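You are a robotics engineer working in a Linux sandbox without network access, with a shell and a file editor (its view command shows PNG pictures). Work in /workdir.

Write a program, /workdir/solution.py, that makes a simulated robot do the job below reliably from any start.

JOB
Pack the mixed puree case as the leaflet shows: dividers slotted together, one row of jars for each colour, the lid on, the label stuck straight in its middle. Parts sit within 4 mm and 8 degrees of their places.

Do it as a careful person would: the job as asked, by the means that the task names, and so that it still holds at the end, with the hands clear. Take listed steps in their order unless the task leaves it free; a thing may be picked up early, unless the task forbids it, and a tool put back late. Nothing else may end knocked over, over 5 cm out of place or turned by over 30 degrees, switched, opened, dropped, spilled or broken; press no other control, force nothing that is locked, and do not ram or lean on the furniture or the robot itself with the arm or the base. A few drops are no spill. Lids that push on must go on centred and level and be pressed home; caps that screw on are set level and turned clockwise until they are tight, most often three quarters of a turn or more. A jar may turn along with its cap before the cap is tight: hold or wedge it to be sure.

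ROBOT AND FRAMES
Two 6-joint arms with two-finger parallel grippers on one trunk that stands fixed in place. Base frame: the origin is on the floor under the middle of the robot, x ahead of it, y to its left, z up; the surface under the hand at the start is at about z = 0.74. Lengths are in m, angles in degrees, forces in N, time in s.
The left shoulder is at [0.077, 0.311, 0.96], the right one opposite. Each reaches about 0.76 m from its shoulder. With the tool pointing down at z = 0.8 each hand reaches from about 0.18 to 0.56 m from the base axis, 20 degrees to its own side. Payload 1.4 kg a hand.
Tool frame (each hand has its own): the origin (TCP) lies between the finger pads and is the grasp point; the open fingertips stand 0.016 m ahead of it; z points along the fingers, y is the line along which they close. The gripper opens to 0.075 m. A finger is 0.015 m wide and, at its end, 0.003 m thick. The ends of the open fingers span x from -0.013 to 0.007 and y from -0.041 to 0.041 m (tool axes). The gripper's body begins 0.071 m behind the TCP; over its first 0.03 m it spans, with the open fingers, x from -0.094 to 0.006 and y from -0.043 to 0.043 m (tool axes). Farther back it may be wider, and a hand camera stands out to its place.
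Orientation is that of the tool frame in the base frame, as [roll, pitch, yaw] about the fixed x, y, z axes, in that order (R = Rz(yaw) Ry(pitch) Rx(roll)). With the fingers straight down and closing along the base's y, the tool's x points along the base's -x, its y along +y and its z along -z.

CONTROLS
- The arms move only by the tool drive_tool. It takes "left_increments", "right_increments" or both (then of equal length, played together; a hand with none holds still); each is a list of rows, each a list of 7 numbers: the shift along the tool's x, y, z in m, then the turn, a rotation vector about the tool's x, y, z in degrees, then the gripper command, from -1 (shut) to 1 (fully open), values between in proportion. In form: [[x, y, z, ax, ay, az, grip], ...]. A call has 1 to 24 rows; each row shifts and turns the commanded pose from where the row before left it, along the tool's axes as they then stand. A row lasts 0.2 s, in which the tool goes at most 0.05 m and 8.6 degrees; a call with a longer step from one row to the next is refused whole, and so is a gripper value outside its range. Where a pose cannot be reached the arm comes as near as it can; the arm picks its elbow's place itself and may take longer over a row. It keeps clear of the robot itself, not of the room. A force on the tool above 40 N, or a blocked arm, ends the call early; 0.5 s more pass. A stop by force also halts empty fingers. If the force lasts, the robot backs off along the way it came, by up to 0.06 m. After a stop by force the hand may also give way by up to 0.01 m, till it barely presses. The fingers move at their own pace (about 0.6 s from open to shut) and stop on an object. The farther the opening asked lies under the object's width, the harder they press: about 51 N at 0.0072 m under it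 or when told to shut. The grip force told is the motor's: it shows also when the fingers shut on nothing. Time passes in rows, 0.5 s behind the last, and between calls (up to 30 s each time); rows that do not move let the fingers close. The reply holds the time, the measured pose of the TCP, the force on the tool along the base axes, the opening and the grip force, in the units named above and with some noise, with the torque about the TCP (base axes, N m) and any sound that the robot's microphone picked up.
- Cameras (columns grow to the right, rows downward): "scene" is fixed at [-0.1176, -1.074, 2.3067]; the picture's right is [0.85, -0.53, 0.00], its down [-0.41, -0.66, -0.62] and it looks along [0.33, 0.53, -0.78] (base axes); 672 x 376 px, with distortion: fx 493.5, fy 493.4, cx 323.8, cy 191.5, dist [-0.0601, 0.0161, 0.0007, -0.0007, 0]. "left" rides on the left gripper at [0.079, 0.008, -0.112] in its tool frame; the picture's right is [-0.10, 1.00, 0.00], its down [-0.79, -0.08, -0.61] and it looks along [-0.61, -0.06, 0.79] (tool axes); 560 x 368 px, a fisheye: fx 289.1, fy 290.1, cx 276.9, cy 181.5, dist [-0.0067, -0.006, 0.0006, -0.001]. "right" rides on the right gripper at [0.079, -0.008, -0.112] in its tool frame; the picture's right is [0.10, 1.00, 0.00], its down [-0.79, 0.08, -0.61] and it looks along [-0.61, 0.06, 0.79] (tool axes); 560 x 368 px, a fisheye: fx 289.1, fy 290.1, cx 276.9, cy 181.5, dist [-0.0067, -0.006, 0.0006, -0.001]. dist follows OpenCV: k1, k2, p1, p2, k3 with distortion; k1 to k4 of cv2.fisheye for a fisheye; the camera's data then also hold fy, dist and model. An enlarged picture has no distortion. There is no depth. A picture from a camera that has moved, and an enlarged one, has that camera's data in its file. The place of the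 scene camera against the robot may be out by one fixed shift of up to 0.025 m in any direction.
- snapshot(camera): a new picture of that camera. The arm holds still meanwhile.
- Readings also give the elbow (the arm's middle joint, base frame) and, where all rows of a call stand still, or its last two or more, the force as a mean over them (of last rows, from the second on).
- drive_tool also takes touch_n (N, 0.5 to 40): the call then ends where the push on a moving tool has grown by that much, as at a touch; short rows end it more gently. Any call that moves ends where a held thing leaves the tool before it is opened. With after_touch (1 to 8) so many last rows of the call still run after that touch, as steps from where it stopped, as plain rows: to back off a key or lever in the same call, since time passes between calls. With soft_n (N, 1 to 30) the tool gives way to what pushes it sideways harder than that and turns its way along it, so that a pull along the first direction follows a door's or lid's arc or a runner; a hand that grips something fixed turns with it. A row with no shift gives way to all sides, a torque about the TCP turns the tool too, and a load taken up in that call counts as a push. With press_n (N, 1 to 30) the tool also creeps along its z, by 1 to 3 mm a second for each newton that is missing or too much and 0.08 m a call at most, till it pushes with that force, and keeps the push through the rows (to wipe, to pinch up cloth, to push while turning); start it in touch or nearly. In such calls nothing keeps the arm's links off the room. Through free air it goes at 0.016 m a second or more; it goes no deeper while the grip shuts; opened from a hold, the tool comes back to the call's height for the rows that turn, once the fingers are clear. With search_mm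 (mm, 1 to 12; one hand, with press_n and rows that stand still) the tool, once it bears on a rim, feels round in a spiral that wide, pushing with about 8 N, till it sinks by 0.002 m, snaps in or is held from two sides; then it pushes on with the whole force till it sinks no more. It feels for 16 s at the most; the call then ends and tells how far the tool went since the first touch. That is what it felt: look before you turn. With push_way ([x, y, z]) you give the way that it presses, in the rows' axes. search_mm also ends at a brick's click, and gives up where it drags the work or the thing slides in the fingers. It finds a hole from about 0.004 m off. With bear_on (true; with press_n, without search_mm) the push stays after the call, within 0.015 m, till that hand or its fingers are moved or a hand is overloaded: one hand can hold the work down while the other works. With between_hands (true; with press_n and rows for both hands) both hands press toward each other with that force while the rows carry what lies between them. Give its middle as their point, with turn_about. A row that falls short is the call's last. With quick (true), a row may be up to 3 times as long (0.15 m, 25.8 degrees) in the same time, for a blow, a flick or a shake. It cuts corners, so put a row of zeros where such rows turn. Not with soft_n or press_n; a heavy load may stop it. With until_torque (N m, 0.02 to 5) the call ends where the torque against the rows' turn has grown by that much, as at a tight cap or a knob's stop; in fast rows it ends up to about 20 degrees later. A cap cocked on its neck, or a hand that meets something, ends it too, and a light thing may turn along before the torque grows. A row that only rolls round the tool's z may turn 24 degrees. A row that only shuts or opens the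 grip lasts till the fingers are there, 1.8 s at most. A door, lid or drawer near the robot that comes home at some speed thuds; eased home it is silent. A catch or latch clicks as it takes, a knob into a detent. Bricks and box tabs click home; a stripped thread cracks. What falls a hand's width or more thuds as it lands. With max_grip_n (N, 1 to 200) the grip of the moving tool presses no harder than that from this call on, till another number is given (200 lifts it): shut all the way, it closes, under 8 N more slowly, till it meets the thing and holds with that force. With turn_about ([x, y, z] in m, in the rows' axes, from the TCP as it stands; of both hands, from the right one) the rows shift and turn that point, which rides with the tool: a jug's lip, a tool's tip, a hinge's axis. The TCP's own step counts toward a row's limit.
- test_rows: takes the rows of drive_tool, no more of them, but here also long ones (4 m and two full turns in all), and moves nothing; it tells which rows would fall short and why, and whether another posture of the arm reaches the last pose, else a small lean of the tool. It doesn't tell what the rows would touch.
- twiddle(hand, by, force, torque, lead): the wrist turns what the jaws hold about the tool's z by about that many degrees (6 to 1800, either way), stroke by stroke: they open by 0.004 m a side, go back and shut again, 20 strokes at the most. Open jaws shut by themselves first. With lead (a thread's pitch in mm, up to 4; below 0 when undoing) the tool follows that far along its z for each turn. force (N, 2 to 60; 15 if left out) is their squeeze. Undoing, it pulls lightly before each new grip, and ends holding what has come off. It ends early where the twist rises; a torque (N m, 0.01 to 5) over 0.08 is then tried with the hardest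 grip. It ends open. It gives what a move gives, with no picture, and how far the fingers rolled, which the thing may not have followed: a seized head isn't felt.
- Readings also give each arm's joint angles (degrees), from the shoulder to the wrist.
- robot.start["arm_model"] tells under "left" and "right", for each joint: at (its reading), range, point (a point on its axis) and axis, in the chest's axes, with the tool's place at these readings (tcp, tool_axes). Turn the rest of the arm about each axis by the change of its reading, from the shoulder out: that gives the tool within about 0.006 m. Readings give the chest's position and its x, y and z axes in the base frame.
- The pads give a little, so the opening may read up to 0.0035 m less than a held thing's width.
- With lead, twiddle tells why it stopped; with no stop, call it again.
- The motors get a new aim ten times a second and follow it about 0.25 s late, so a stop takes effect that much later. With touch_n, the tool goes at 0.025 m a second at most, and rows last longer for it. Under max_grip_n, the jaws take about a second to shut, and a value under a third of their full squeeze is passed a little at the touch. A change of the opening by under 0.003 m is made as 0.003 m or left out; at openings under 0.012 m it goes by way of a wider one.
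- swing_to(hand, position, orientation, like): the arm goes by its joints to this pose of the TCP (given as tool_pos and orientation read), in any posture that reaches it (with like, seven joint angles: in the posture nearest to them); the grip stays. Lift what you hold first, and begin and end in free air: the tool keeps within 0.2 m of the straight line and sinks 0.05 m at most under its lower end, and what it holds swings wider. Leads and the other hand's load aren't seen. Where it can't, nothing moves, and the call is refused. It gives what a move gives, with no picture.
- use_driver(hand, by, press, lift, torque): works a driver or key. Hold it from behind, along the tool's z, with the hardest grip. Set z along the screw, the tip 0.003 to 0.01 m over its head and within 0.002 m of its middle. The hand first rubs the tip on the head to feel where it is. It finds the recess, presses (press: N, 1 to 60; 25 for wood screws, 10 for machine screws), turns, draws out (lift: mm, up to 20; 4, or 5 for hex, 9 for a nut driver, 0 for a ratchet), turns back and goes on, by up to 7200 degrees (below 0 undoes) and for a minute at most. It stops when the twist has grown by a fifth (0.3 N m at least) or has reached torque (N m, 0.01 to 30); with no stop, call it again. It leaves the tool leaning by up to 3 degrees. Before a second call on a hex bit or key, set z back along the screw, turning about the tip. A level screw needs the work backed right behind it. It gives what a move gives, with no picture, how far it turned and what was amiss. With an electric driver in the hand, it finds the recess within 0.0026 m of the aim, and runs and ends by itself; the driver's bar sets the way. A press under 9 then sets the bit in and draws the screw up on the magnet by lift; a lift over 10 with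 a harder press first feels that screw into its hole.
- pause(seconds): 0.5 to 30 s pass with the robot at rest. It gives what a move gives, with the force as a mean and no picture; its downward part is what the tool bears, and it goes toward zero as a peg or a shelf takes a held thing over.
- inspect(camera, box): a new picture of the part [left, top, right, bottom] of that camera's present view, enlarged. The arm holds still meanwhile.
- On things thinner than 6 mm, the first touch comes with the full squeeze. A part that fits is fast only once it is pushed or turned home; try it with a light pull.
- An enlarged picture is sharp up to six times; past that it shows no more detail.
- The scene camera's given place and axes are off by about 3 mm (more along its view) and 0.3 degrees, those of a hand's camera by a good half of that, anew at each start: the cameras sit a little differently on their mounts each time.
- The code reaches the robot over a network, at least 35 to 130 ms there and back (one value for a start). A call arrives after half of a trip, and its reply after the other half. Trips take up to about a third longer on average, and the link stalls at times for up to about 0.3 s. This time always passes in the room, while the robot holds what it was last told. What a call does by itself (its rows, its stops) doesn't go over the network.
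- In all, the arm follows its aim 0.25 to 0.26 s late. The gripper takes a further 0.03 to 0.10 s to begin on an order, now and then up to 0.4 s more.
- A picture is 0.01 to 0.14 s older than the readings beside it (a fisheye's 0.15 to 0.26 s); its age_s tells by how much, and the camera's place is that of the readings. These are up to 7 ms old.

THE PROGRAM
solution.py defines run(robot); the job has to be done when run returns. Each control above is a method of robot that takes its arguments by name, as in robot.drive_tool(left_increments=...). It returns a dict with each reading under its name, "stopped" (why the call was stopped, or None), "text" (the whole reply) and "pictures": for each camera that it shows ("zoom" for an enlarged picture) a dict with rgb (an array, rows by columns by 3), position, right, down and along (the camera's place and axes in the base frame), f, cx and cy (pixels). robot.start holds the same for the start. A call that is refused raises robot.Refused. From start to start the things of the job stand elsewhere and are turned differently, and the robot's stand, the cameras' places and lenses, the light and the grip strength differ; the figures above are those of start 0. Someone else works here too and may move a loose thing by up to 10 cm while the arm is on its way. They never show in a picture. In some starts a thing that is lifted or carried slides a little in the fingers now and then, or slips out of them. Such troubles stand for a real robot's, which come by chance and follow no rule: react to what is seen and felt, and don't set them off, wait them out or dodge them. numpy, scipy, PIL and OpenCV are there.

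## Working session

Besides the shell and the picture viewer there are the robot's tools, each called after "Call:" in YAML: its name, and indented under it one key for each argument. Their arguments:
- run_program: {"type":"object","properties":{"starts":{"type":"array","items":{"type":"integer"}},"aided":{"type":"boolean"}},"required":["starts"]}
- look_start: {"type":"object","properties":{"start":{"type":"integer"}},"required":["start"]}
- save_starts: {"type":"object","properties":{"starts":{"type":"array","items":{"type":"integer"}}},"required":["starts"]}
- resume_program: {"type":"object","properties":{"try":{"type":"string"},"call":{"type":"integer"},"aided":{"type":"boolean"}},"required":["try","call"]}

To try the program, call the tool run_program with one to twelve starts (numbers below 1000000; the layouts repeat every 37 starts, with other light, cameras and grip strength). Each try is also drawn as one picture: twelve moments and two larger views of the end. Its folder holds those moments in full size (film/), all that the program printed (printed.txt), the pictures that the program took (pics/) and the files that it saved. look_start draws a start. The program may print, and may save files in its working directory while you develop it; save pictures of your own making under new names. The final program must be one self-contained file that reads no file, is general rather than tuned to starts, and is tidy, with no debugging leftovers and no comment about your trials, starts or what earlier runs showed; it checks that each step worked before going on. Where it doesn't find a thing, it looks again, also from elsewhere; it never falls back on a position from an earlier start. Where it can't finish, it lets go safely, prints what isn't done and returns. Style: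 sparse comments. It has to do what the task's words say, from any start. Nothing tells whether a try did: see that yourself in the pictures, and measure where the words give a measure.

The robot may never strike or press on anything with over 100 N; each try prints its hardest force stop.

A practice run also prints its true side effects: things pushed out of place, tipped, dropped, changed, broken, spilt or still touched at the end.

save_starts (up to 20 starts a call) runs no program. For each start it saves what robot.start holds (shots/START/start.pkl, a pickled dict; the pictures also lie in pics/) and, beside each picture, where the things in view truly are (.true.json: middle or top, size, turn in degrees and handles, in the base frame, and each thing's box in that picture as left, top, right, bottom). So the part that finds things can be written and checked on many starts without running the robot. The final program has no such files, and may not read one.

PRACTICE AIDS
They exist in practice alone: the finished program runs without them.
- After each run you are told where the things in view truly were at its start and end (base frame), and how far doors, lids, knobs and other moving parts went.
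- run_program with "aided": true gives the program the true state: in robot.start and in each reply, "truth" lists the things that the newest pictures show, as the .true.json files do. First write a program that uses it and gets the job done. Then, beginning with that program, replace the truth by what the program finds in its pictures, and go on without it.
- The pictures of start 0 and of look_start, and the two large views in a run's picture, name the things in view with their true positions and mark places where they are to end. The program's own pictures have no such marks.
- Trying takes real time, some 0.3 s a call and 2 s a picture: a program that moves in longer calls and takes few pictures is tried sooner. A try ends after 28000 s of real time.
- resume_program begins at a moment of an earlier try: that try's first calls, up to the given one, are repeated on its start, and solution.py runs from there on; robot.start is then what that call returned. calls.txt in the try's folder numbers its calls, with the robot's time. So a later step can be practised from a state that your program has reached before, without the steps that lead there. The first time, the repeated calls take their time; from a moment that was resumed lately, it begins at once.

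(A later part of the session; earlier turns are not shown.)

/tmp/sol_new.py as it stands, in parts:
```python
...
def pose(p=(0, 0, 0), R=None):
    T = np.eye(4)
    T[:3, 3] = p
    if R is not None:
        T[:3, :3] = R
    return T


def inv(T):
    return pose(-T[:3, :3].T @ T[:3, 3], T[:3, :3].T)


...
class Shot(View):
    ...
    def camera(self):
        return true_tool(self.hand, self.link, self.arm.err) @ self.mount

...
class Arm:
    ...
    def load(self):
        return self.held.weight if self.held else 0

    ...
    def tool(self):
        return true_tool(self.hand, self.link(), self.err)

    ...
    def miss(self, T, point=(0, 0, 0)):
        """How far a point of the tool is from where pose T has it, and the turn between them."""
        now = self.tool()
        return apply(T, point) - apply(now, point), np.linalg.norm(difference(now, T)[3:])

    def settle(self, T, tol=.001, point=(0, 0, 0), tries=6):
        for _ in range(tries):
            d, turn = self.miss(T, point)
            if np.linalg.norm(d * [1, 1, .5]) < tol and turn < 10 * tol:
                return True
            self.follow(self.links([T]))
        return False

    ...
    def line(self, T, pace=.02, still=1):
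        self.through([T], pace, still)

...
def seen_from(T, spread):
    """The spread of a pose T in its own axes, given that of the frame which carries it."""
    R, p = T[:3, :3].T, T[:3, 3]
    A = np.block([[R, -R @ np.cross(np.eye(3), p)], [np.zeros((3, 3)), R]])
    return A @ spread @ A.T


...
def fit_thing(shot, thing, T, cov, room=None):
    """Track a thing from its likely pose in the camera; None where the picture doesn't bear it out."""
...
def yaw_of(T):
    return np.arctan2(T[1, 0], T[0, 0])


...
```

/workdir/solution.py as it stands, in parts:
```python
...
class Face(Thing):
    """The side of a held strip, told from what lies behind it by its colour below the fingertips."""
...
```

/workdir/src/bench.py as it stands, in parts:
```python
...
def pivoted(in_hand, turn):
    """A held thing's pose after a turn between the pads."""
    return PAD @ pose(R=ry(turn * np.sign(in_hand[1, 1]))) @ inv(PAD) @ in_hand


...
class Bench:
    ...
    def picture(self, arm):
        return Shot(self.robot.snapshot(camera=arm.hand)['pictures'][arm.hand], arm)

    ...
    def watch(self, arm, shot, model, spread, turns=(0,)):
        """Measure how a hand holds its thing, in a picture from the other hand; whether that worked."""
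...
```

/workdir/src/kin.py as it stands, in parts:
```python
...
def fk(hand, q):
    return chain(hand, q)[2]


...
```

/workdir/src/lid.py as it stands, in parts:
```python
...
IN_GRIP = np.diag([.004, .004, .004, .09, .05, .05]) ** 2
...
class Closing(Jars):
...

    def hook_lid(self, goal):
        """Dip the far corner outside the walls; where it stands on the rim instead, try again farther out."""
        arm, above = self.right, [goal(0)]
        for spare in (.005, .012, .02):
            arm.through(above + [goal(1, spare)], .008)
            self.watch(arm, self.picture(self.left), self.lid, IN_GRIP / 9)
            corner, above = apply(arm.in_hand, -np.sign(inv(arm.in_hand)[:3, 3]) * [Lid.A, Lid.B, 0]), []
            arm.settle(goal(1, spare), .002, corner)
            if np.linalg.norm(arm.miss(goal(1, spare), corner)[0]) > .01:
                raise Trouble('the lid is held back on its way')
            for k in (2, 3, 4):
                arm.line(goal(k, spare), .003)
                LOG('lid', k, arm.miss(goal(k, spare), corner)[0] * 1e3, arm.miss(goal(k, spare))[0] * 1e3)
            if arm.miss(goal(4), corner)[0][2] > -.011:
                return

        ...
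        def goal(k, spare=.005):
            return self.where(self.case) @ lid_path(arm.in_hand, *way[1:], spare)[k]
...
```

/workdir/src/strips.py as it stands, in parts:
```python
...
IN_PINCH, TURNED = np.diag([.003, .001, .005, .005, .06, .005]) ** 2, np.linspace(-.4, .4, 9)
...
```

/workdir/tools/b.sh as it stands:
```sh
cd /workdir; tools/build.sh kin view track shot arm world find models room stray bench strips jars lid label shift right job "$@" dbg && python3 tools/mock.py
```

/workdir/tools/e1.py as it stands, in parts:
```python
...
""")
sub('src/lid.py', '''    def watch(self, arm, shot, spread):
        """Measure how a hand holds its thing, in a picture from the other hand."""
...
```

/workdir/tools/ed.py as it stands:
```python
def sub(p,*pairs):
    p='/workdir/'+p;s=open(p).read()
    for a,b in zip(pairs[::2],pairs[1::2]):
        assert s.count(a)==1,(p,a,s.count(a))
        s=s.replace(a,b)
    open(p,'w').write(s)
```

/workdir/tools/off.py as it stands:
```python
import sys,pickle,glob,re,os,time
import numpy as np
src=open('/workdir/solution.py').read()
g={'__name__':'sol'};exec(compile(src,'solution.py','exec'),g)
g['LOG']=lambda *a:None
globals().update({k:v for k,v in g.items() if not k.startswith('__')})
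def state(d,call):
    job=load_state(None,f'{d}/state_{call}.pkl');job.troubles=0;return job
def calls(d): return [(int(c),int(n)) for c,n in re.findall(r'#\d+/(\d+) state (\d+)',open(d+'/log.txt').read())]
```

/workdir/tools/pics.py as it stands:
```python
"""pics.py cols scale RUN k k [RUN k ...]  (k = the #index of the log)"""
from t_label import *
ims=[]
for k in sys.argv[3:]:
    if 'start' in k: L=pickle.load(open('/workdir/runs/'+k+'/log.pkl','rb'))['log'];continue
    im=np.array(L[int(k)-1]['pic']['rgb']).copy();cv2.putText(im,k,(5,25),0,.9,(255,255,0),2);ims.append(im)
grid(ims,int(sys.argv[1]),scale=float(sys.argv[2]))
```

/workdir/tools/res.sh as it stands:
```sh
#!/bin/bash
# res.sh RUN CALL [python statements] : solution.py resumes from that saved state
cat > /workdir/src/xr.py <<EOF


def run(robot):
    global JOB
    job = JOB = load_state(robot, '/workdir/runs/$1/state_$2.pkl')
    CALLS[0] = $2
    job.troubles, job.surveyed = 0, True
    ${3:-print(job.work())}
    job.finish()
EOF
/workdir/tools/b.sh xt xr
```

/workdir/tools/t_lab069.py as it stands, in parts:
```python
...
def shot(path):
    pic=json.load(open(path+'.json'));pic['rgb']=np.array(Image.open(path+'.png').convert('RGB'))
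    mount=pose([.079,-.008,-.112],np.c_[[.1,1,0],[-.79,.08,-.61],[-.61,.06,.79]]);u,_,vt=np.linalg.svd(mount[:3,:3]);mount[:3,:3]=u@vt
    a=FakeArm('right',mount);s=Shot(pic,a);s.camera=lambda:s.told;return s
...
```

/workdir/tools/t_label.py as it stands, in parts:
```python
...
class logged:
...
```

```bash
cd /workdir/tools; cat > /tmp/t4.py <<'E'
import sys; sys.path.insert(0,'/workdir/tools')
from off import *
np.set_printoptions(precision=3,suppress=True,linewidth=200)
L=pickle.load(open('/workdir/runs/087_start168/log.pkl','rb'))
print(L.keys())
M=L.get('moves')
from scipy.spatial.transform import Rotation as Ro
for m in M:
    if m['k'] in (6,8):
        T=fk(m['hand'],m['q'])
        print(m['k'],m['hand'],m['n'],T[:3,3],np.degrees(m['q']).round(1),(np.degrees(m['want']-m['q'])).round(1),(np.degrees(m['cmd']-m['q'])).round(1))
for k in (5,7):
    s=L['log'][k]; print(s['held']['right'][1].round(3), s['things']['case'][:3,3], np.degrees(yaw_of(s['things']['case'])))
E
python /tmp/t4.py; sed -n 1,25p ../src/kin.py; python pics.py 2 1 087_start168 6 7 8 9
```

```text
dict_keys(['log', 'moves', 'truth'])
6 right 1 [ 0.374 -0.092  0.915] [ 59.8  22.  140.3 -41.1  26.6  65.3] [ 0.1  0.3 -0.2  1.3 -0.2 -0.3] [ 0.4 -1.2  0.2 -1.   0.1  0.4]
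6 right 10 [ 0.372 -0.094  0.888] [ 60.   28.7 141.1 -49.   25.6  64.5] [-0.   0.5 -0.6  2.3  0.5  0.3] [ 0.3  1.3  0.1  0.1 -0.8 -0.3]
6 right 3 [ 0.365 -0.099  0.891] [ 60.7  26.8 142.5 -47.   24.9  63. ] [0.1 1.  0.1 0.7 0.7 0.5] [ 0.5 -0.9  0.7  0.9 -0.7  0.1]
6 right 5 [ 0.365 -0.099  0.883] [ 60.7  29.3 142.9 -51.5  24.8  63.2] [ 0.1  0.9 -0.4  2.8  0.7  0.4] [0.5 1.8 0.3 1.2 1.1 1.2]
6 right 5 [ 0.382 -0.089  0.915] [ 58.8  23.3 137.9 -39.9  26.9  66.3] [ 0.   0.4  0.1 -0.2  0.1 -0.2] [-0.3 -1.3 -0.7  0.2  0.4  0.7]
8 right 10 [ 0.389 -0.082  0.889] [ 58.5  31.  136.3 -47.6  26.9  66.7] [-0.1  0.7 -0.4  1.2  0.6  0.1] [ 0.3  1.9  0.3 -0.2 -0.5  0.1]
8 right 10 [ 0.365 -0.1    0.891] [ 60.6  26.9 142.2 -46.3  24.7  62.7] [0.1 0.9 0.2 0.4 1.  0.7] [ 0.5 -0.5  0.9  1.  -0.2  0.7]
8 right 5 [ 0.365 -0.098  0.881] [ 60.8  29.8 142.5 -51.1  24.6  62.8] [-0.   0.4 -0.1  2.9  1.   0.6] [0.4 2.  0.7 2.1 2.  1.9]
8 right 8 [ 0.329 -0.092  0.875] [ 67.2  26.3 141.9 -30.8  21.6  51.3] [-0.  -0.  -0.1 -0.7 -0.7 -1. ] [ 0.5 -0.9 -0.7  0.1 -1.2 -0.4]
8 left 17 [0.284 0.45  1.004] [ 31.8   0.4  97.8  73.1  87.1 -23.8] [ 0.1  0.6  0.3 -0.5 -0.1 -0.1] [ 0.5 -1.3  1.7 -0.2 -1.  -0.9]
8 right 4 [ 0.33  -0.094  0.9  ] [ 66.8  20.5 141.2 -24.4  21.4  52.1] [ 0.1  0.1  0.2  0.1  0.2 -0.4] [-0.2 -1.1 -0.5  0.5 -1.   0.5]
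8 right 20 [ 0.422 -0.053  0.956] [32.7 39.6 55.9 74.  94.1 -0.7] [ 0.  -0.2  0.6 -0.2 -0.2 -0.6] [-0.2  1.  -0.1  0.2  0.6 -0.8]
[[ 0.147 -0.958  0.245  0.472]
 [ 0.975  0.182  0.128 -0.033]
 [-0.167  0.22   0.961  0.892]
 [ 0.     0.     0.     1.   ]] [ 0.455 -0.041  0.74 ] 80.60949901839149
[[ 0.138 -0.958  0.25   0.488]
 [ 0.975  0.176  0.135 -0.019]
 [-0.173  0.225  0.959  0.892]
 [ 0.     0.     0.     1.   ]] [ 0.455 -0.041  0.74 ] 80.60949901839149
import re
import time
from copy import copy
from functools import lru_cache
from itertools import islice, product
from math import acos, atan2, cos, hypot, sin

import cv2
import numpy as np
from scipy.optimize import linear_sum_assignment
from scipy.spatial import ConvexHull
from scipy.spatial.distance import cdist
from scipy.spatial.transform import Rotation as Rot

SIDE = {'left': 1, 'right': -1}
LO = np.radians([-148, -88, 2, -88, 2, -118])
HI = np.radians([148, 118, 175, 88, 178, 118])
FOLDED = np.radians(155)
FLIP = np.diag([-1., 1, -1])


def rx(a):
    c, s = cos(a), sin(a)
    return np.array([[1, 0, 0], [0, c, -s], [0, s, c]])
```

View /tmp/m.png

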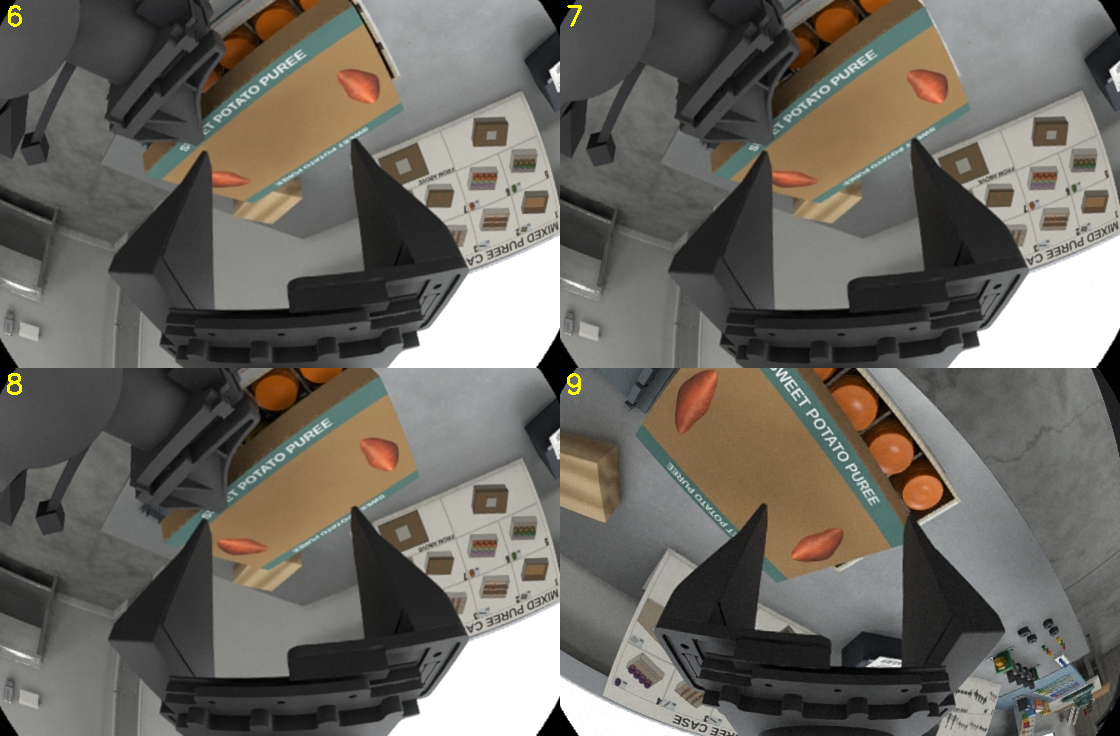

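```bash
cd /workdir/tools; sed -n 110,205p ../src/arm.py
```

```text
                rows.append([*map(float, step[:3]), *map(float, np.degrees(step[3:])), self.grip])
            at = T
        rows += [[0.] * 6 + [self.grip]] * still
        for k in range(0, len(rows), 24):
            reply = self.robot.drive_tool(**{self.hand + '_increments': rows[k:k + 24]}, **options)
            why = shortfall(reply)
            self.synced &= 'out of reach' not in reply['text']
            LOG('text', [line for line in reply['text'].splitlines() if re.search('reach|sound|hear|stopped|thud|click', line)])
            loose = self.held and 'left the tool' in str(why)
            if loose:
                reply = self.robot.drive_tool(**{self.hand + '_increments': [[0.] * 6 + [self.grip]] * 8})
                why = f'the {self.held.name} came loose'
                LOG('note', 'loose', self.held.name, reply[self.hand + '_opening'])
            if self.held and (reply[self.hand + '_opening'] < .5 * self.held.width or loose and not self.held.width):
                LOG('note', 'lost', self.held.name, why)
                why, self.held = f'the {self.held.name} slipped out', None
            if why:
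                self.take(reply)
                self.cmd, self.synced = reading(reply, self.hand), False
                self.way[:] = 0
                LOG('stopped', self.hand, why)
                raise Trouble(why)
        self.cmd = at
        self.partner.take(reply)
        return reply

    def sync(self):
        """Make the commanded pose known again; needs free air."""
        T = fk(self.hand, self.q)
        angles = Rot.from_matrix(T[:3, :3]).as_euler('xyz', degrees=True)
        try:
            reply = self.robot.swing_to(hand=self.hand, position=T[:3, 3].tolist(), orientation=angles.tolist())
        except self.robot.Refused:
            return
        self.take(reply)
        self.cmd, self.synced = T, True
        self.way[:] = 0

    def relax(self):
        """Stop pushing against whatever holds the hand back."""
        self.take(self.send([fk(self.hand, self.q + self.bias + self.sag(self.q))]))
        self.way[:] = 0

    def follow(self, path, still=1):
        """Run through link angles, leading each joint by its friction and play."""
        q, play, way = self.q.copy(), self.play.copy(), self.way.copy()
        lead = ik(self.hand, self.cmd)[0] - q - self.sag(q)
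        poses, turned = [], np.array([q, play])
        for link in path:
            link = link - self.flex(link)
            e = link - q - play
            go = abs(e) > self.DEAD
            sign = np.sign(e)
            care = np.where((sign != way) & (len(path) == 1), .75, 1)
            lead = np.where(go, self.bias + sign * self.friction * care, lead)
            if not poses and len(path) > 1 and (go & (sign != way)).any():
                poses.append(fk(self.hand, q + lead + self.sag(q)))
            turned = np.where(go & (sign != way), [q, play], turned)
            play = np.where(go, -sign * self.PLAY, play)
            q = np.where(go, link - play, q)
            way = np.where(go, sign, way)
            poses.append(fk(self.hand, np.clip(q + lead + self.sag(q), LO + .005, HI - .005)))
        far = abs(q - self.q).max() > .08
        reply = self.send(poses, still)
        self.q, self.play = turned
        self.take(reply)
        self.way = way
        short = (q - self.q) * go * (care == 1)
        if abs(short).max() > .1:
            self.synced = False
        short = np.clip(short, -.012, .012) * .6 if far else np.clip(short, -.006, .006) * .3
        self.bias += short
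        self.friction = np.clip(self.friction + .2 * short * way, .003, .028)

    def miss(self, T, point=(0, 0, 0)):
        """How far a point of the tool is from where pose T has it, and the turn between them."""
        now = self.tool()
        return apply(T, point) - apply(now, point), np.linalg.norm(difference(now, T)[3:])

    def settle(self, T, tol=.001, point=(0, 0, 0), tries=6):
        for _ in range(tries):
            d, turn = self.miss(T, point)
            if np.linalg.norm(d * [1, 1, .5]) < tol and turn < 10 * tol:
                return True
            self.follow(self.links([T]))
        return False

    def sink(self, goal, start, end, point, step=.003):
        """Go down along goal(height) in small, corrected steps; gives the height where the hand stays."""
        height, idle, waits = start, 0, 0
        d = self.miss(goal(height), point)[0]
        while idle < 3 and height - d[2] > end + .001:
            last = height - d[2]
            waits = waits + 1 if np.hypot(*d[:2]) > .0015 and waits < 2 and d[2] > -.003 else 0
            height = max(min(height - step * (not waits), last), last - .006, end - .002)
            self.follow(self.links([goal(height)]))
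```

```bash
cd /workdir/tools; cat > /tmp/e.py <<'E'
from ed import sub
sub('src/lid.py','''                arm.line(goal(k, spare), .003)
''','''                arm.line(goal(k, spare), .003)
                if arm.miss(goal(k, spare), corner)[0][2] < -.007:
                    arm.settle(goal(k, spare), .003, corner, 2)
''')
E
PYTHONPATH=. python /tmp/e.py; cd ..; tools/res.sh 085_start168 961 "job.fetch_lid(); ol = job.let_go; job.let_go = lambda a, o: (job.picture(job.left), ol(a, o), job.picture(job.left)); op = job.park; job.park = lambda a: (job.picture(job.left), op(a)); job.put_lid(); del job.let_go, job.park; job.picture(job.left); print(job.attempt(job.seat_lid))"
```

```text
ok
```

Call:
resume_program:
  try: "085_start168"
  call: 961

```text
start 168: the program ran to its end; ended at 1615 s after 61 calls; force stops 0; side effects: none; picture: runs/088_start168/film.png
truly, at the start (base frame, m): puree case middle [0.482, -0.04, 0.777], turned -101.0 degrees; long divider strip middle [0.423, -0.306, 0.772], turned -102.0 degrees; long divider strip middle [0.452, -0.312, 0.772], turned -102.0 degrees; short divider strip middle [0.482, -0.318, 0.773], turned -102.0 degrees; short divider strip middle [0.511, -0.324, 0.773], turned -102.0 degrees; short divider strip middle [0.54, -0.33, 0.773], turned -102.0 degrees; puree jar middle [0.545, 0.521, 0.774], turned 83.0 degrees; puree jar middle [0.71, 0.104, 0.774], turned 57.0 degrees; puree jar middle [0.466, 0.515, 0.774], turned 91.0 degrees; puree jar middle [0.721, -0.01, 0.774], turned -9.0 degrees; puree jar middle [0.392, 0.433, 0.774], turned -84.0 degrees; puree jar middle [0.515, 0.185, 0.774], turned 70.0 degrees; puree jar middle [0.668, 0.488, 0.774], turned -85.0 degrees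; puree jar middle [0.421, 0.165, 0.774], turned -159.0 degrees; puree jar middle [0.572, 0.396, 0.774], turned -75.0 degrees; puree jar middle [0.511, 0.298, 0.774], turned 89.0 degrees
truly, at the end (base frame, m): puree case middle [0.463, -0.042, 0.777], turned -99.0 degrees; case lid middle [0.464, -0.041, 0.804], turned -99.0 degrees; case label middle [0.745, 0.346, 0.815], turned -75.0 degrees; strip holder middle [0.481, -0.318, 0.752], turned -102.0 degrees; nozzle cap middle [0.432, 0.715, 0.749], turned -95.0 degrees; nozzle cap middle [0.502, 0.675, 0.749], turned -55.0 degrees
None
```

```bash
cd /workdir; grep "corners\| lid [234]\| note \|watch" runs/088_start168/log.txt | cut -c1-150; cd tools; python pics.py 3 1 088_start168 6 7 8 9 10 11 12 13 14
```

```text
#2/966 note strain 1.839
#2/966 note lid plan (0.6240 -0.4195 0.7702|[ 0.   0.  16.5]) [  0. -90.  24.  12.]
#5/984 watch lid n152/165 odd5.3
#6/986 watch lid n168/179 odd2.3
#6/988 lid 2 [0.8 4.1 4.4] [1.1 3.  2.4]
#6/989 lid 3 [ 0.6 -2.2  2. ] [-0.7 -0.8  0.9]
#6/990 lid 4 [-0.1 -1.7 -3.4] [-0.1 -0.7 -0.8]
#11/1001 corners [-0.  19.6  0.3 19.9] [11.  -4.2]
#12/1011 corners [-1.  -1.2 -0.4 -0.6] [ 0.3 -0.2]Traceback (most recent call last):
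  File "/workdir/tools/pics.py", line 6, in <module>
    im=np.array(L[int(k)-1]['pic']['rgb']).copy();cv2.putText(im,k,(5,25),0,.9,(255,255,0),2);ims.append(im)
                ~^^^^^^^^^^
IndexError: list index out of range
```

View /tmp/m.png

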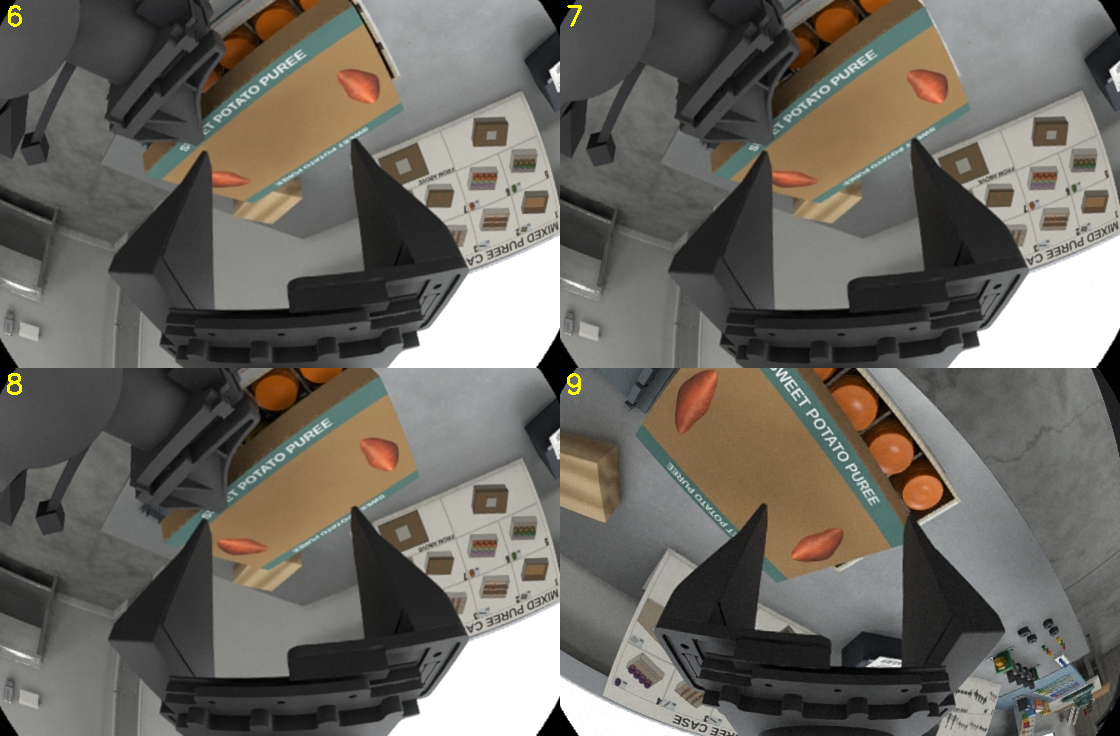

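```bash
cd /workdir; grep -n "def watch" -A22 src/bench.py; grep -n "def fit_thing" -A40 src/*.py | cut -d- -f3-; cat > /tmp/t3.py <<'E'
import glob,re
rows=[]
for f in sorted(glob.glob('/workdir/runs/0[678]*/log.txt')):
    t=open(f).read()
    m=re.findall(r'#(\d+)/\d+ watch lid n(\d+)/(\d+) odd(\S+)',t)
    if len(m)>1: rows.append((round(int(m[1][1])/int(m[1][2]),2),round(int(m[0][1])/int(m[0][2]),2),m[0][3],m[1][3],m[0][0],f.split('/')[-2]))
rows.sort()
for r in rows[:14]: print(r)
print(sorted(float(r[2]) for r in rows)[::-1][:15], len(rows))
E
python /tmp/t3.py
```

```text
401:    def watch(self, arm, shot, model, spread, turns=(0,)):
402-        """Measure how a hand holds its thing, in a picture from the other hand; whether that worked."""
403-        guesses = [pivoted(arm.in_hand, turn) for turn in turns]
404-        fits = [fit_thing(shot, model, inv(shot.camera()) @ arm.tool() @ T, seen_from(T, spread)) for T in guesses]
405-        fit = max(filter(None, fits), key=lambda fit: fit['count'] - fit['odd'] / 2, default=None)
406-        LOG('watch', arm.held.name, fit)
407-        if fit and fit['share'] > .5:
408-            arm.in_hand = inv(arm.tool()) @ shot.camera() @ fit['T']
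409-            return True
410-        return False
411-
412-    def count_jars(self, shots):
413-        """List the jars that stand on the table."""
414-        self.standing = [t for t in self.standing if not isinstance(t, Jar)]
415-        for colour in Jar.HUES:
416-            free = [jar for jar in self.jars if jar.colour == colour and jar not in self.packed]
417-            for value, p in find_jars(shots, colour):
418-                covered = any((abs(apply(inv(self.where(t)), [*p, 0])[:2]) < [.125, .095]).all()
419-                              for t in (self.lid, self.case) if t in self.standing)
420-                if free and value > .55 and not covered:
421-                    self.stand(free[0], pose([*p, TABLE]))
422-                    near = sorted(shots, key=lambda s: np.linalg.norm(s.camera()[:2, 3] - p))
423-                    if sum(self.check(shot, free[0], .62) for shot in near) > (value < .75):
src/models.py:242:def fit_thing(shot, thing, T, cov, room=None):
    """Track a thing from its likely pose in the camera; None where the picture doesn't bear it out."""
    E = thing.edges(inv(T)[:3, 3])
    if room:
        E = E[~room.hides(shot.camera()[:3, 3], apply(shot.camera() @ T, E[:, :3]))]
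    if len(E) < thing.enough:
        return None
    fit = track(shot, T, E, thing.maps(shot), shot.free, cov, thing.strong, thing.noise, thing.slack)
    return fit if fit and fit['count'] >= thing.enough else None


def find_jars(shots, colour):
    """Places where the pictures agree on a cap of that colour, with the share of agreement."""
    top = floor_grid(TABLE + .068, (.1, .85, -.62, .6))
    r = np.hypot(*np.mgrid[-11:12, -11:12]) * CELL
    disc, ring = [(m / m.sum()).astype(np.float32) for m in (r < .0185, (r > .026) & (r < .032))]
    total, weight = 0, 1e-6
    for shot in shots:
        cap, seen = shot.at(shot.colour(colour), top)
        eye = shot.camera()[:3, 3]
        slant = (eye[2] - top[..., 2]) / np.linalg.norm(top - eye, axis=-1)
        w = (cv2.filter2D(seen.astype(np.float32), -1, disc) > .97) * (slant > .42) * slant ** 2
        body, below = shot.at(shot.colour('tinted'), top - [0, 0, .045])
        score = cv2.filter2D(cap, -1, disc) - .3 * cv2.filter2D(cap * seen, -1, ring) - .5 * (1 - body) * below
        total, weight = total + w * score, weight + w
    score = (total / (weight + .05)).astype(np.float32)
    return [(v, top[i, j, :2]) for i, j, v in peaks(score, 10, .045)]
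(0.62, 0.65, '0.8', '0.4', '165', '085_start168')
(0.62, 0.66, '0.7', '0.4', '5', '087_start168')
(0.77, 0.91, '1.4', '1.0', '27', '072_start98')
(0.77, 0.94, '2.1', '0.5', '173', '068_start98')
(0.8, 0.9, '0.5', '0.2', '165', '085_start164')
(0.8, 0.92, '0.4', '0.7', '183', '066_start91')
(0.82, 0.9, '0.7', '0.3', '144', '064_start90')
(0.82, 0.96, '1.2', '0.2', '128', '063_start21')
(0.84, 0.96, '1.4', '0.2', '145', '083_start159')
(0.85, 0.9, '1.3', '0.6', '27', '072_start117')
(0.85, 0.92, '1.7', '1.5', '175', '082_start172')
(0.85, 0.95, '2.1', '3.3', '137', '068_start122')
(0.85, 0.95, '2.6', '0.9', '129', '063_start24')
(0.85, 0.95, '4.6', '0.3', '191', '082_start165')
[5.3, 4.9, 4.6, 3.5, 2.7, 2.7, 2.6, 2.5, 2.5, 2.5, 2.5, 2.5, 2.4, 2.2, 2.2] 131
```

```bash
cd /workdir; grep -n "self.watch(" src/*.py | grep -v "^src/x"; sed -n 1,14p tools/t_label.py; sed -n 1,60p src/track.py | grep -n "def track" -A45; cd tools; cat > /tmp/t5.py <<'E'
import sys; sys.path.insert(0,'/workdir/tools')
from off import *
np.set_printoptions(precision=3,suppress=True,linewidth=200)
for run,ks in (('088',(5,6,7)),('087',(5,6,7)),('085',(165,166,167))):
    L=pickle.load(open(f'/workdir/runs/{run}_start168/log.pkl','rb'))['log']
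    def ih(k):
        s=L[k-1]; return s
    a,b=L[ks[0]-1],L[ks[1]-1]
    M=pickle.load(open(f'/workdir/runs/{run}_start168/log.pkl','rb'))['moves']
    out=[]
    for s,k in ((a,ks[0]),(b,ks[1])):
        m=[m for m in M if m['hand']=='right' and m['k']<k][-1]
        out.append(inv(fk('right',m['q']))@s['held']['right'][1])
    d=inv(out[0])@out[1]; e=out[1]@inv(out[0])
    print(run,d[:3,3]*1e3,np.degrees(Rot.from_matrix(d[:3,:3]).as_rotvec()),'tool',e[:3,3]*1e3,np.degrees(Rot.from_matrix(e[:3,:3]).as_rotvec()))
E
python /tmp/t5.py
```

```text
src/lid.py:161:            self.watch(arm, self.picture(self.left), self.lid, IN_GRIP / 9)
src/lid.py:186:        if not self.watch(arm, shot, self.lid, IN_GRIP) and self.troubles < 3:
src/strips.py:67:            if self.watch(arm, self.picture(eye), Face(strip, arm.tool(), arm.in_hand), IN_PINCH, TURNED):
from dev import *
g=load('kin','view','track','shot','arm','world','find','models','room');globals().update(g)
class logged:
    def __init__(s,path): s.L=pickle.load(open(path if '/' in path else f'/workdir/runs/{path}/log.pkl','rb'))['log']
    def __len__(s): return len(s.L)
    def __getitem__(s,k):
        if isinstance(k,slice): return (s[i] for i in range(*k.indices(len(s.L))))
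        e=s.L[k];a=FakeArm(e['hand'],e['mount']);a.opening=e['opening'];a.q=e['link'].copy();a.err=e['err'][:18]
        if len(e['err'])>18: a.q+=e['err'][18:]*(a.q-[0,.4,1.4,1.,1.57,0])
        t=Shot(e['pic'],a);t.e=e;return t
def top(s,c,z,half=.08,res=.0004):
    x,y=np.meshgrid(np.arange(half,-half,-res),np.arange(half,-half,-res),indexing='ij')
    P=np.stack([x+c[0],y+c[1],0*x+z],-1);v,seen=s.at(s.raw.astype(np.float32),P);return v*(.3+.7*seen[...,None])
if __name__=='__main__':
088 [-20.099   4.223  -3.212] [ 0.938  0.37  -0.175] tool [19.706 -0.098 -5.614] [-0.938  0.257 -0.318]
087 [ 3.793  2.157 -4.236] [1.022 0.103 0.049] tool [-3.594  2.865 -2.067] [-1.027  0.032 -0.053]
085 [ 2.806  2.257 -4.662] [ 0.996  0.158 -0.416] tool [-3.319  3.255 -2.763] [-0.967  0.495 -0.097]
```

```bash
cd /workdir/tools; grep -n "TURNED" ../src/*.py | grep -v "/x"; cat > /tmp/e.py <<'E'
from ed import sub
sub('src/lid.py','''                if arm.miss(goal(k, spare), corner)[0][2] < -.007:
                    arm.settle(goal(k, spare), .003, corner, 2)
''','',
'''self.watch(arm, self.picture(self.left), self.lid, IN_GRIP / 9)''','''self.watch_lid(self.picture(self.left), IN_GRIP / 9)''',
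'''self.watch(arm, shot, self.lid, IN_GRIP) and''','''self.watch_lid(shot, IN_GRIP) and''',
'''    def hook_lid(self, goal):
''','''    def watch_lid(self, shot, spread):
        slid = [self.right.in_hand @ pose(by * axis) for by in (.012, -.012, .024, -.024) for axis in np.eye(3)[:2]]
        return self.watch(self.right, shot, self.lid, spread, slid, 15)

    def hook_lid(self, goal):
''')
sub('src/bench.py','''    def watch(self, arm, shot, model, spread, turns=(0,)):
        """Measure how a hand holds its thing, in a picture from the other hand; whether that worked."""
        guesses = [pivoted(arm.in_hand, turn) for turn in turns]
        fits = [fit_thing(shot, model, inv(shot.camera()) @ arm.tool() @ T, seen_from(T, spread)) for T in guesses]
        fit = max(filter(None, fits), key=lambda fit: fit['count'] - fit['odd'] / 2, default=None)
''','''    def watch(self, arm, shot, model, spread, slipped, favour=0):
        """Measure from the other hand how a hand holds its thing, as known or in some slipped poses; whether that worked."""
        fits = [fit_thing(shot, model, inv(shot.camera()) @ arm.tool() @ T, seen_from(T, spread))
                for T in (arm.in_hand, *slipped)]
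        fit = max(filter(None, fits), key=lambda fit: fit['count'] - fit['odd'] / 2 + favour * (fit is fits[0]), default=None)
''')
E
PYTHONPATH=. python /tmp/e.py; sed -n 58,72p ../src/strips.py
```

```text
../src/strips.py:4:IN_PINCH, TURNED = np.diag([.003, .001, .005, .005, .06, .005]) ** 2, np.linspace(-.4, .4, 9)
../src/strips.py:67:            if self.watch(arm, self.picture(eye), Face(strip, arm.tool(), arm.in_hand), IN_PINCH, TURNED):
        rise = .075 if self.reaches(arm, T, .08, .01) else .04
        arm.came = [raised(T, .04), T, raised(T, rise)]
        arm.line(raised(arm.tool(), rise), .012)

    def watch_strip(self, strip):
        """The other hand measures from the side how the held strip has turned in the fingers."""
        arm, eye = self.right, self.left
        middle = apply(inv(self.where(self.case)) @ arm.tool(), arm.in_hand[:3, 3])
        if self.stand_by(eye, self.case, middle, (.27, 0, 40), lambda: [arm.tool()]):
            if self.watch(arm, self.picture(eye), Face(strip, arm.tool(), arm.in_hand), IN_PINCH, TURNED):
                arm.first = self.picture(arm), arm.in_hand
            elif self.troubles < 2:
                raise Trouble(f'the {strip.name} is not seen in the hand')
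        self.park(eye)
```

```bash
cd /workdir/tools; cat > /tmp/e.py <<'E'
from ed import sub
sub('src/strips.py','''            if self.watch(arm, self.picture(eye), Face(strip, arm.tool(), arm.in_hand), IN_PINCH, TURNED):
''','''            turned = [pivoted(arm.in_hand, turn) for turn in TURNED]
            if self.watch(arm, self.picture(eye), Face(strip, arm.tool(), arm.in_hand), IN_PINCH, turned):
''','np.linspace(-.4, .4, 9)','(-.4, -.3, -.2, -.1, .1, .2, .3, .4)')
E
PYTHONPATH=. python /tmp/e.py; cd ..; tools/b.sh x3; cd tools; cat > /tmp/t6.py <<'E'
import sys; sys.path.insert(0,'/workdir/tools')
from t_label import *
import glob,re,time
src=open('/workdir/solution.py').read(); G={'__name__':'sol'}; exec(compile(src,'s','exec'),G)
lid=G['Lid'](); IN=G['IN_GRIP']
fs=['/workdir/runs/085_start168/log.txt','/workdir/runs/087_start168/log.txt']+sorted(glob.glob('/workdir/runs/08[235]*/log.txt'))+['/workdir/runs/068_start98/log.txt','/workdir/runs/066_start91/log.txt']
t0=time.time()
for f in fs:
    m=re.findall(r'#(\d+)/\d+ watch lid',open(f).read())
    if not m or time.time()-t0>200: continue
    L=logged(f.replace('log.txt','log.pkl')); out=f.split('/')[-2]
    for k,sp in zip(m[:2],(IN,IN/9)):
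        s=L[int(k)-1]; W=s.e['held']['right'][1]
        H=np.eye(4)
        Ts=[W]+[W@G['pose'](by*a) for by in (.012,-.012,.024,-.024) for a in np.eye(3)[:2]]
        # the grip's frame is unknown here; the lid's own frame stands in for it
        fits=[G['fit_thing'](s,lid,np.linalg.inv(s.camera())@T,sp*np.array([1,1,1,1,1,1])) for T in Ts]
        sc=[f_['count']-f_['odd']/2 if f_ else -1 for f_ in fits]
        b=int(np.argmax(np.array(sc)+15*(np.arange(9)==0))); o=1+int(np.argmax(sc[1:]))
        d=lambda i: np.linalg.norm(fits[i]['T'][:3,3]-fits[0]['T'][:3,3])*1e3 if fits[0] and fits[i] else -1
        far=max([sc[i] for i in range(1,9) if d(i)>4],default=-1)
        out+=f' | {sc[0]:.0f} pick {b} {sc[b]:.0f} d{d(b):.0f} far-best {far:.0f}'
    print(out,flush=True)
E
export OMP_NUM_THREADS=1 OPENBLAS_NUM_THREADS=1; python /tmp/t6.py
```

```text
ok
085_start168 | 118 pick 7 135 d27 far-best 135 | 115 pick 7 175 d26 far-best 175
087_start168 | 119 pick 7 140 d26 far-best 140 | 116 pick 7 173 d26 far-best 173
082_start101 | 134 pick 0 134 d0 far-best 115 | 163 pick 0 163 d0 far-best 139
082_start102 | 165 pick 0 165 d0 far-best 113 | 142 pick 0 142 d0 far-best 122
082_start103 | 153 pick 0 153 d0 far-best 148 | 159 pick 0 159 d0 far-best 120
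082_start104 | 140 pick 0 140 d0 far-best 116 | 180 pick 0 180 d0 far-best 130
082_start105 | 158 pick 0 158 d0 far-best 129 | 156 pick 0 156 d0 far-best 138
082_start106 | 168 pick 0 168 d0 far-best 131 | 195 pick 0 195 d0 far-best 138
082_start107 | 178 pick 0 178 d0 far-best 139 | 177 pick 0 177 d0 far-best 171
082_start108 | 135 pick 1 153 d0 far-best 122 | 156 pick 0 156 d0 far-best 117
082_start109 | 163 pick 0 163 d0 far-best 128 | 185 pick 0 185 d0 far-best 129
082_start110 | 158 pick 0 158 d0 far-best 132 | 147 pick 0 147 d0 far-best 139
082_start165 | 143 pick 0 143 d0 far-best 114 | 153 pick 0 153 d0 far-best 144
082_start172 | 136 pick 0 136 d0 far-best 122 | 178 pick 0 178 d0 far-best 157
083_start148 | 142 pick 0 142 d0 far-best 137 | 152 pick 0 152 d0 far-best 127
083_start149 | 161 pick 0 161 d0 far-best 152 | 137 pick 0 137 d0 far-best 130
083_start150 | 158 pick 0 158 d0 far-best 153 | 179 pick 0 179 d0 far-best 152
083_start151 | 177 pick 0 177 d0 far-best 138 | 176 pick 0 176 d0 far-best 155
083_start152 | 111 pick 0 111 d0 far-best 90 | 122 pick 0 122 d0 far-best 103
083_start153 | 156 pick 0 156 d0 far-best 138 | 182 pick 0 182 d0 far-best 151
083_start154 | 127 pick 0 127 d0 far-best 119 | 131 pick 0 131 d0 far-best 109
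083_start155 | 163 pick 0 163 d0 far-best 131 | 183 pick 0 183 d0 far-best 129
083_start156 | 163 pick 0 163 d0 far-best 129 | 182 pick 0 182 d0 far-best 129
083_start157 | 161 pick 0 161 d0 far-best 131 | 164 pick 0 164 d0 far-best 126
083_start158 | 146 pick 0 146 d0 far-best 143 | 158 pick 0 158 d0 far-best 135
083_start159 | 192 pick 0 192 d0 far-best 175 | 178 pick 0 178 d0 far-best 147
085_start160 | 159 pick 0 159 d0 far-best 120 | 170 pick 0 170 d0 far-best 135
085_start161 | 155 pick 0 155 d0 far-best 129 | 156 pick 0 156 d0 far-best 127
085_start162 | 127 pick 0 127 d0 far-best 99 | 135 pick 0 135 d0 far-best 124
085_start163 | 143 pick 0 143 d0 far-best 124 | 175 pick 0 175 d0 far-best 151
085_start164 | 165 pick 0 165 d0 far-best 145 | 145 pick 0 145 d0 far-best 136
085_start166 | 155 pick 0 155 d0 far-best 123 | 135 pick 0 135 d0 far-best 119
085_start167 | 106 pick 0 106 d0 far-best 79 | 139 pick 0 139 d0 far-best 118
085_start168 | 118 pick 7 135 d27 far-best 135 | 115 pick 7 175 d26 far-best 175
085_start169 | 163 pick 0 163 d0 far-best 140 | 156 pick 0 156 d0 far-best 131
085_start170 | 146 pick 0 146 d0 far-best 137 | 164 pick 0 164 d0 far-best 149
085_start192 | 175 pick 0 175 d0 far-best 132 | 184 pick 0 184 d0 far-best 129
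085_start229 | 178 pick 0 178 d0 far-best 130 | 177 pick 0 177 d0 far-best 126
068_start98 | 153 pick 0 153 d0 far-best 129 | 154 pick 0 154 d0 far-best 131
066_start91 | 134 pick 0 134 d0 far-best 110 | 128 pick 0 128 d0 far-best 117
```

```bash
cd /workdir; sed -i 's/self.lid, spread, slid, 15)/self.lid, spread, slid, 12)/' src/lid.py; python tools/final.py; wc solution.py; grep -n "LOG\|pickle\|open(\|traceback\|print(" solution.py; awk 'length>130' solution.py | wc -l; awk '{ if (length>m) m=length } END {print m}' solution.py; python -c "
import ast;ast.parse(open('/workdir/solution.py').read());import importlib.util as u;s=u.spec_from_file_location('s','/workdir/solution.py');m=u.module_from_spec(s);s.loader.exec_module(m);print('ok',m.run)"; python -m pyflakes solution.py 2>&1 | head; grep -n "def hook_lid" -B5 -A48 solution.py; grep -n "#" solution.py | head; cp solution.py final_089.py
```

```text
unused local edges eye 786
unused local edges eye 983
key once purple puree 339
key once green puree 340
key once orange puree 341
key once max_grip_n 610
2899 lines; longest 127 over 125: 9 over 130: 0
  2899  17817 138526 solution.py
2430:            print(f'Not done: the label is stuck {shift * 1000:.0f} mm and {turn:.0f} degrees from its place.')
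2899:        print(f'Not done: {", ".join(job.undone())}. Gave up because {why}.')
0
127
ok <function run at 0x7ff8c3406ac0>
python3.13: No module named pyflakes
2126-
2127-    def watch_lid(self, shot, spread):
2128-        slid = [self.right.in_hand @ pose(by * axis) for by in (.012, -.012, .024, -.024) for axis in np.eye(3)[:2]]
2129-        return self.watch(self.right, shot, self.lid, spread, slid, 12)
2130-
2131:    def hook_lid(self, goal):
2132-        """Dip the far corner outside the walls; where it stands on the rim instead, try again farther out."""
2133-        arm, above = self.right, [goal(0)]
2134-        for spare in (.005, .012, .02):
2135-            arm.through(above + [goal(1, spare)], .008)
2136-            self.watch_lid(self.picture(self.left), IN_GRIP / 9)
2137-            corner, above = apply(arm.in_hand, -np.sign(inv(arm.in_hand)[:3, 3]) * [Lid.A, Lid.B, 0]), []
2138-            arm.settle(goal(1, spare), .002, corner)
2139-            if np.linalg.norm(arm.miss(goal(1, spare), corner)[0]) > .01:
2140-                raise Trouble('the lid is held back on its way')
2141-            for k in (2, 3, 4):
2142-                arm.line(goal(k, spare), .003)
2143-            if arm.miss(goal(4), corner)[0][2] > -.011:
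2144-                return
2145-
2146-    def put_lid(self):
2147-        arm, eye = self.right, self.left
2148-        way = self.tight().lid_put(lid_paths(arm.in_hand), self.room(arm, alone=True))
2149-        if not way:
2150-            raise Trouble('the lid does not reach the case')
2151-
2152-        def goal(k, spare=.005):
2153-            return self.where(self.case) @ lid_path(arm.in_hand, *way[1:], spare)[k]
2154-        rise = .04 * self.reaches(arm, goal(0), .04)
2155-        self.stand_by(eye, self.case, (0, 0, .12), (.32, 0, 42), lambda: [raised(goal(0), rise), goal(1), goal(4)])
2156-        self.travel(arm, raised(goal(0), rise))
2157-        shot = self.picture(eye)
2158-        if not self.watch_lid(shot, IN_GRIP) and self.troubles < 3:
2159-            raise Trouble('the lid is not seen in the hand')
2160-        rim = Case()
2161-        rim.enough = 14
2162-        if not self.check(shot, rim, .5, self.cover(arm)) and not self.troubles:
2163-            raise Trouble('the case is not seen under the lid')
2164-        try:
2165-            self.hook_lid(goal)
2166-            self.let_go(arm, .036)
2167-        finally:
2168-            if not arm.held:
2169-                self.lid.z = self.lid.level = TABLE + Case.H + Lid.WALL
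2170-                self.stand(self.lid, self.where(self.case), .003)
2171-                self.lid_on = True
2172-        arm.line(goal(5), .005)
2173-        self.park(eye)
2174-        self.withdraw(arm)
2175-
2176-    def lid_corners(self):
2177-        """Places near the corners of the lid, as it lies on the case."""
2178-        arm = self.right
2179-        arm.fingers(.075)
```

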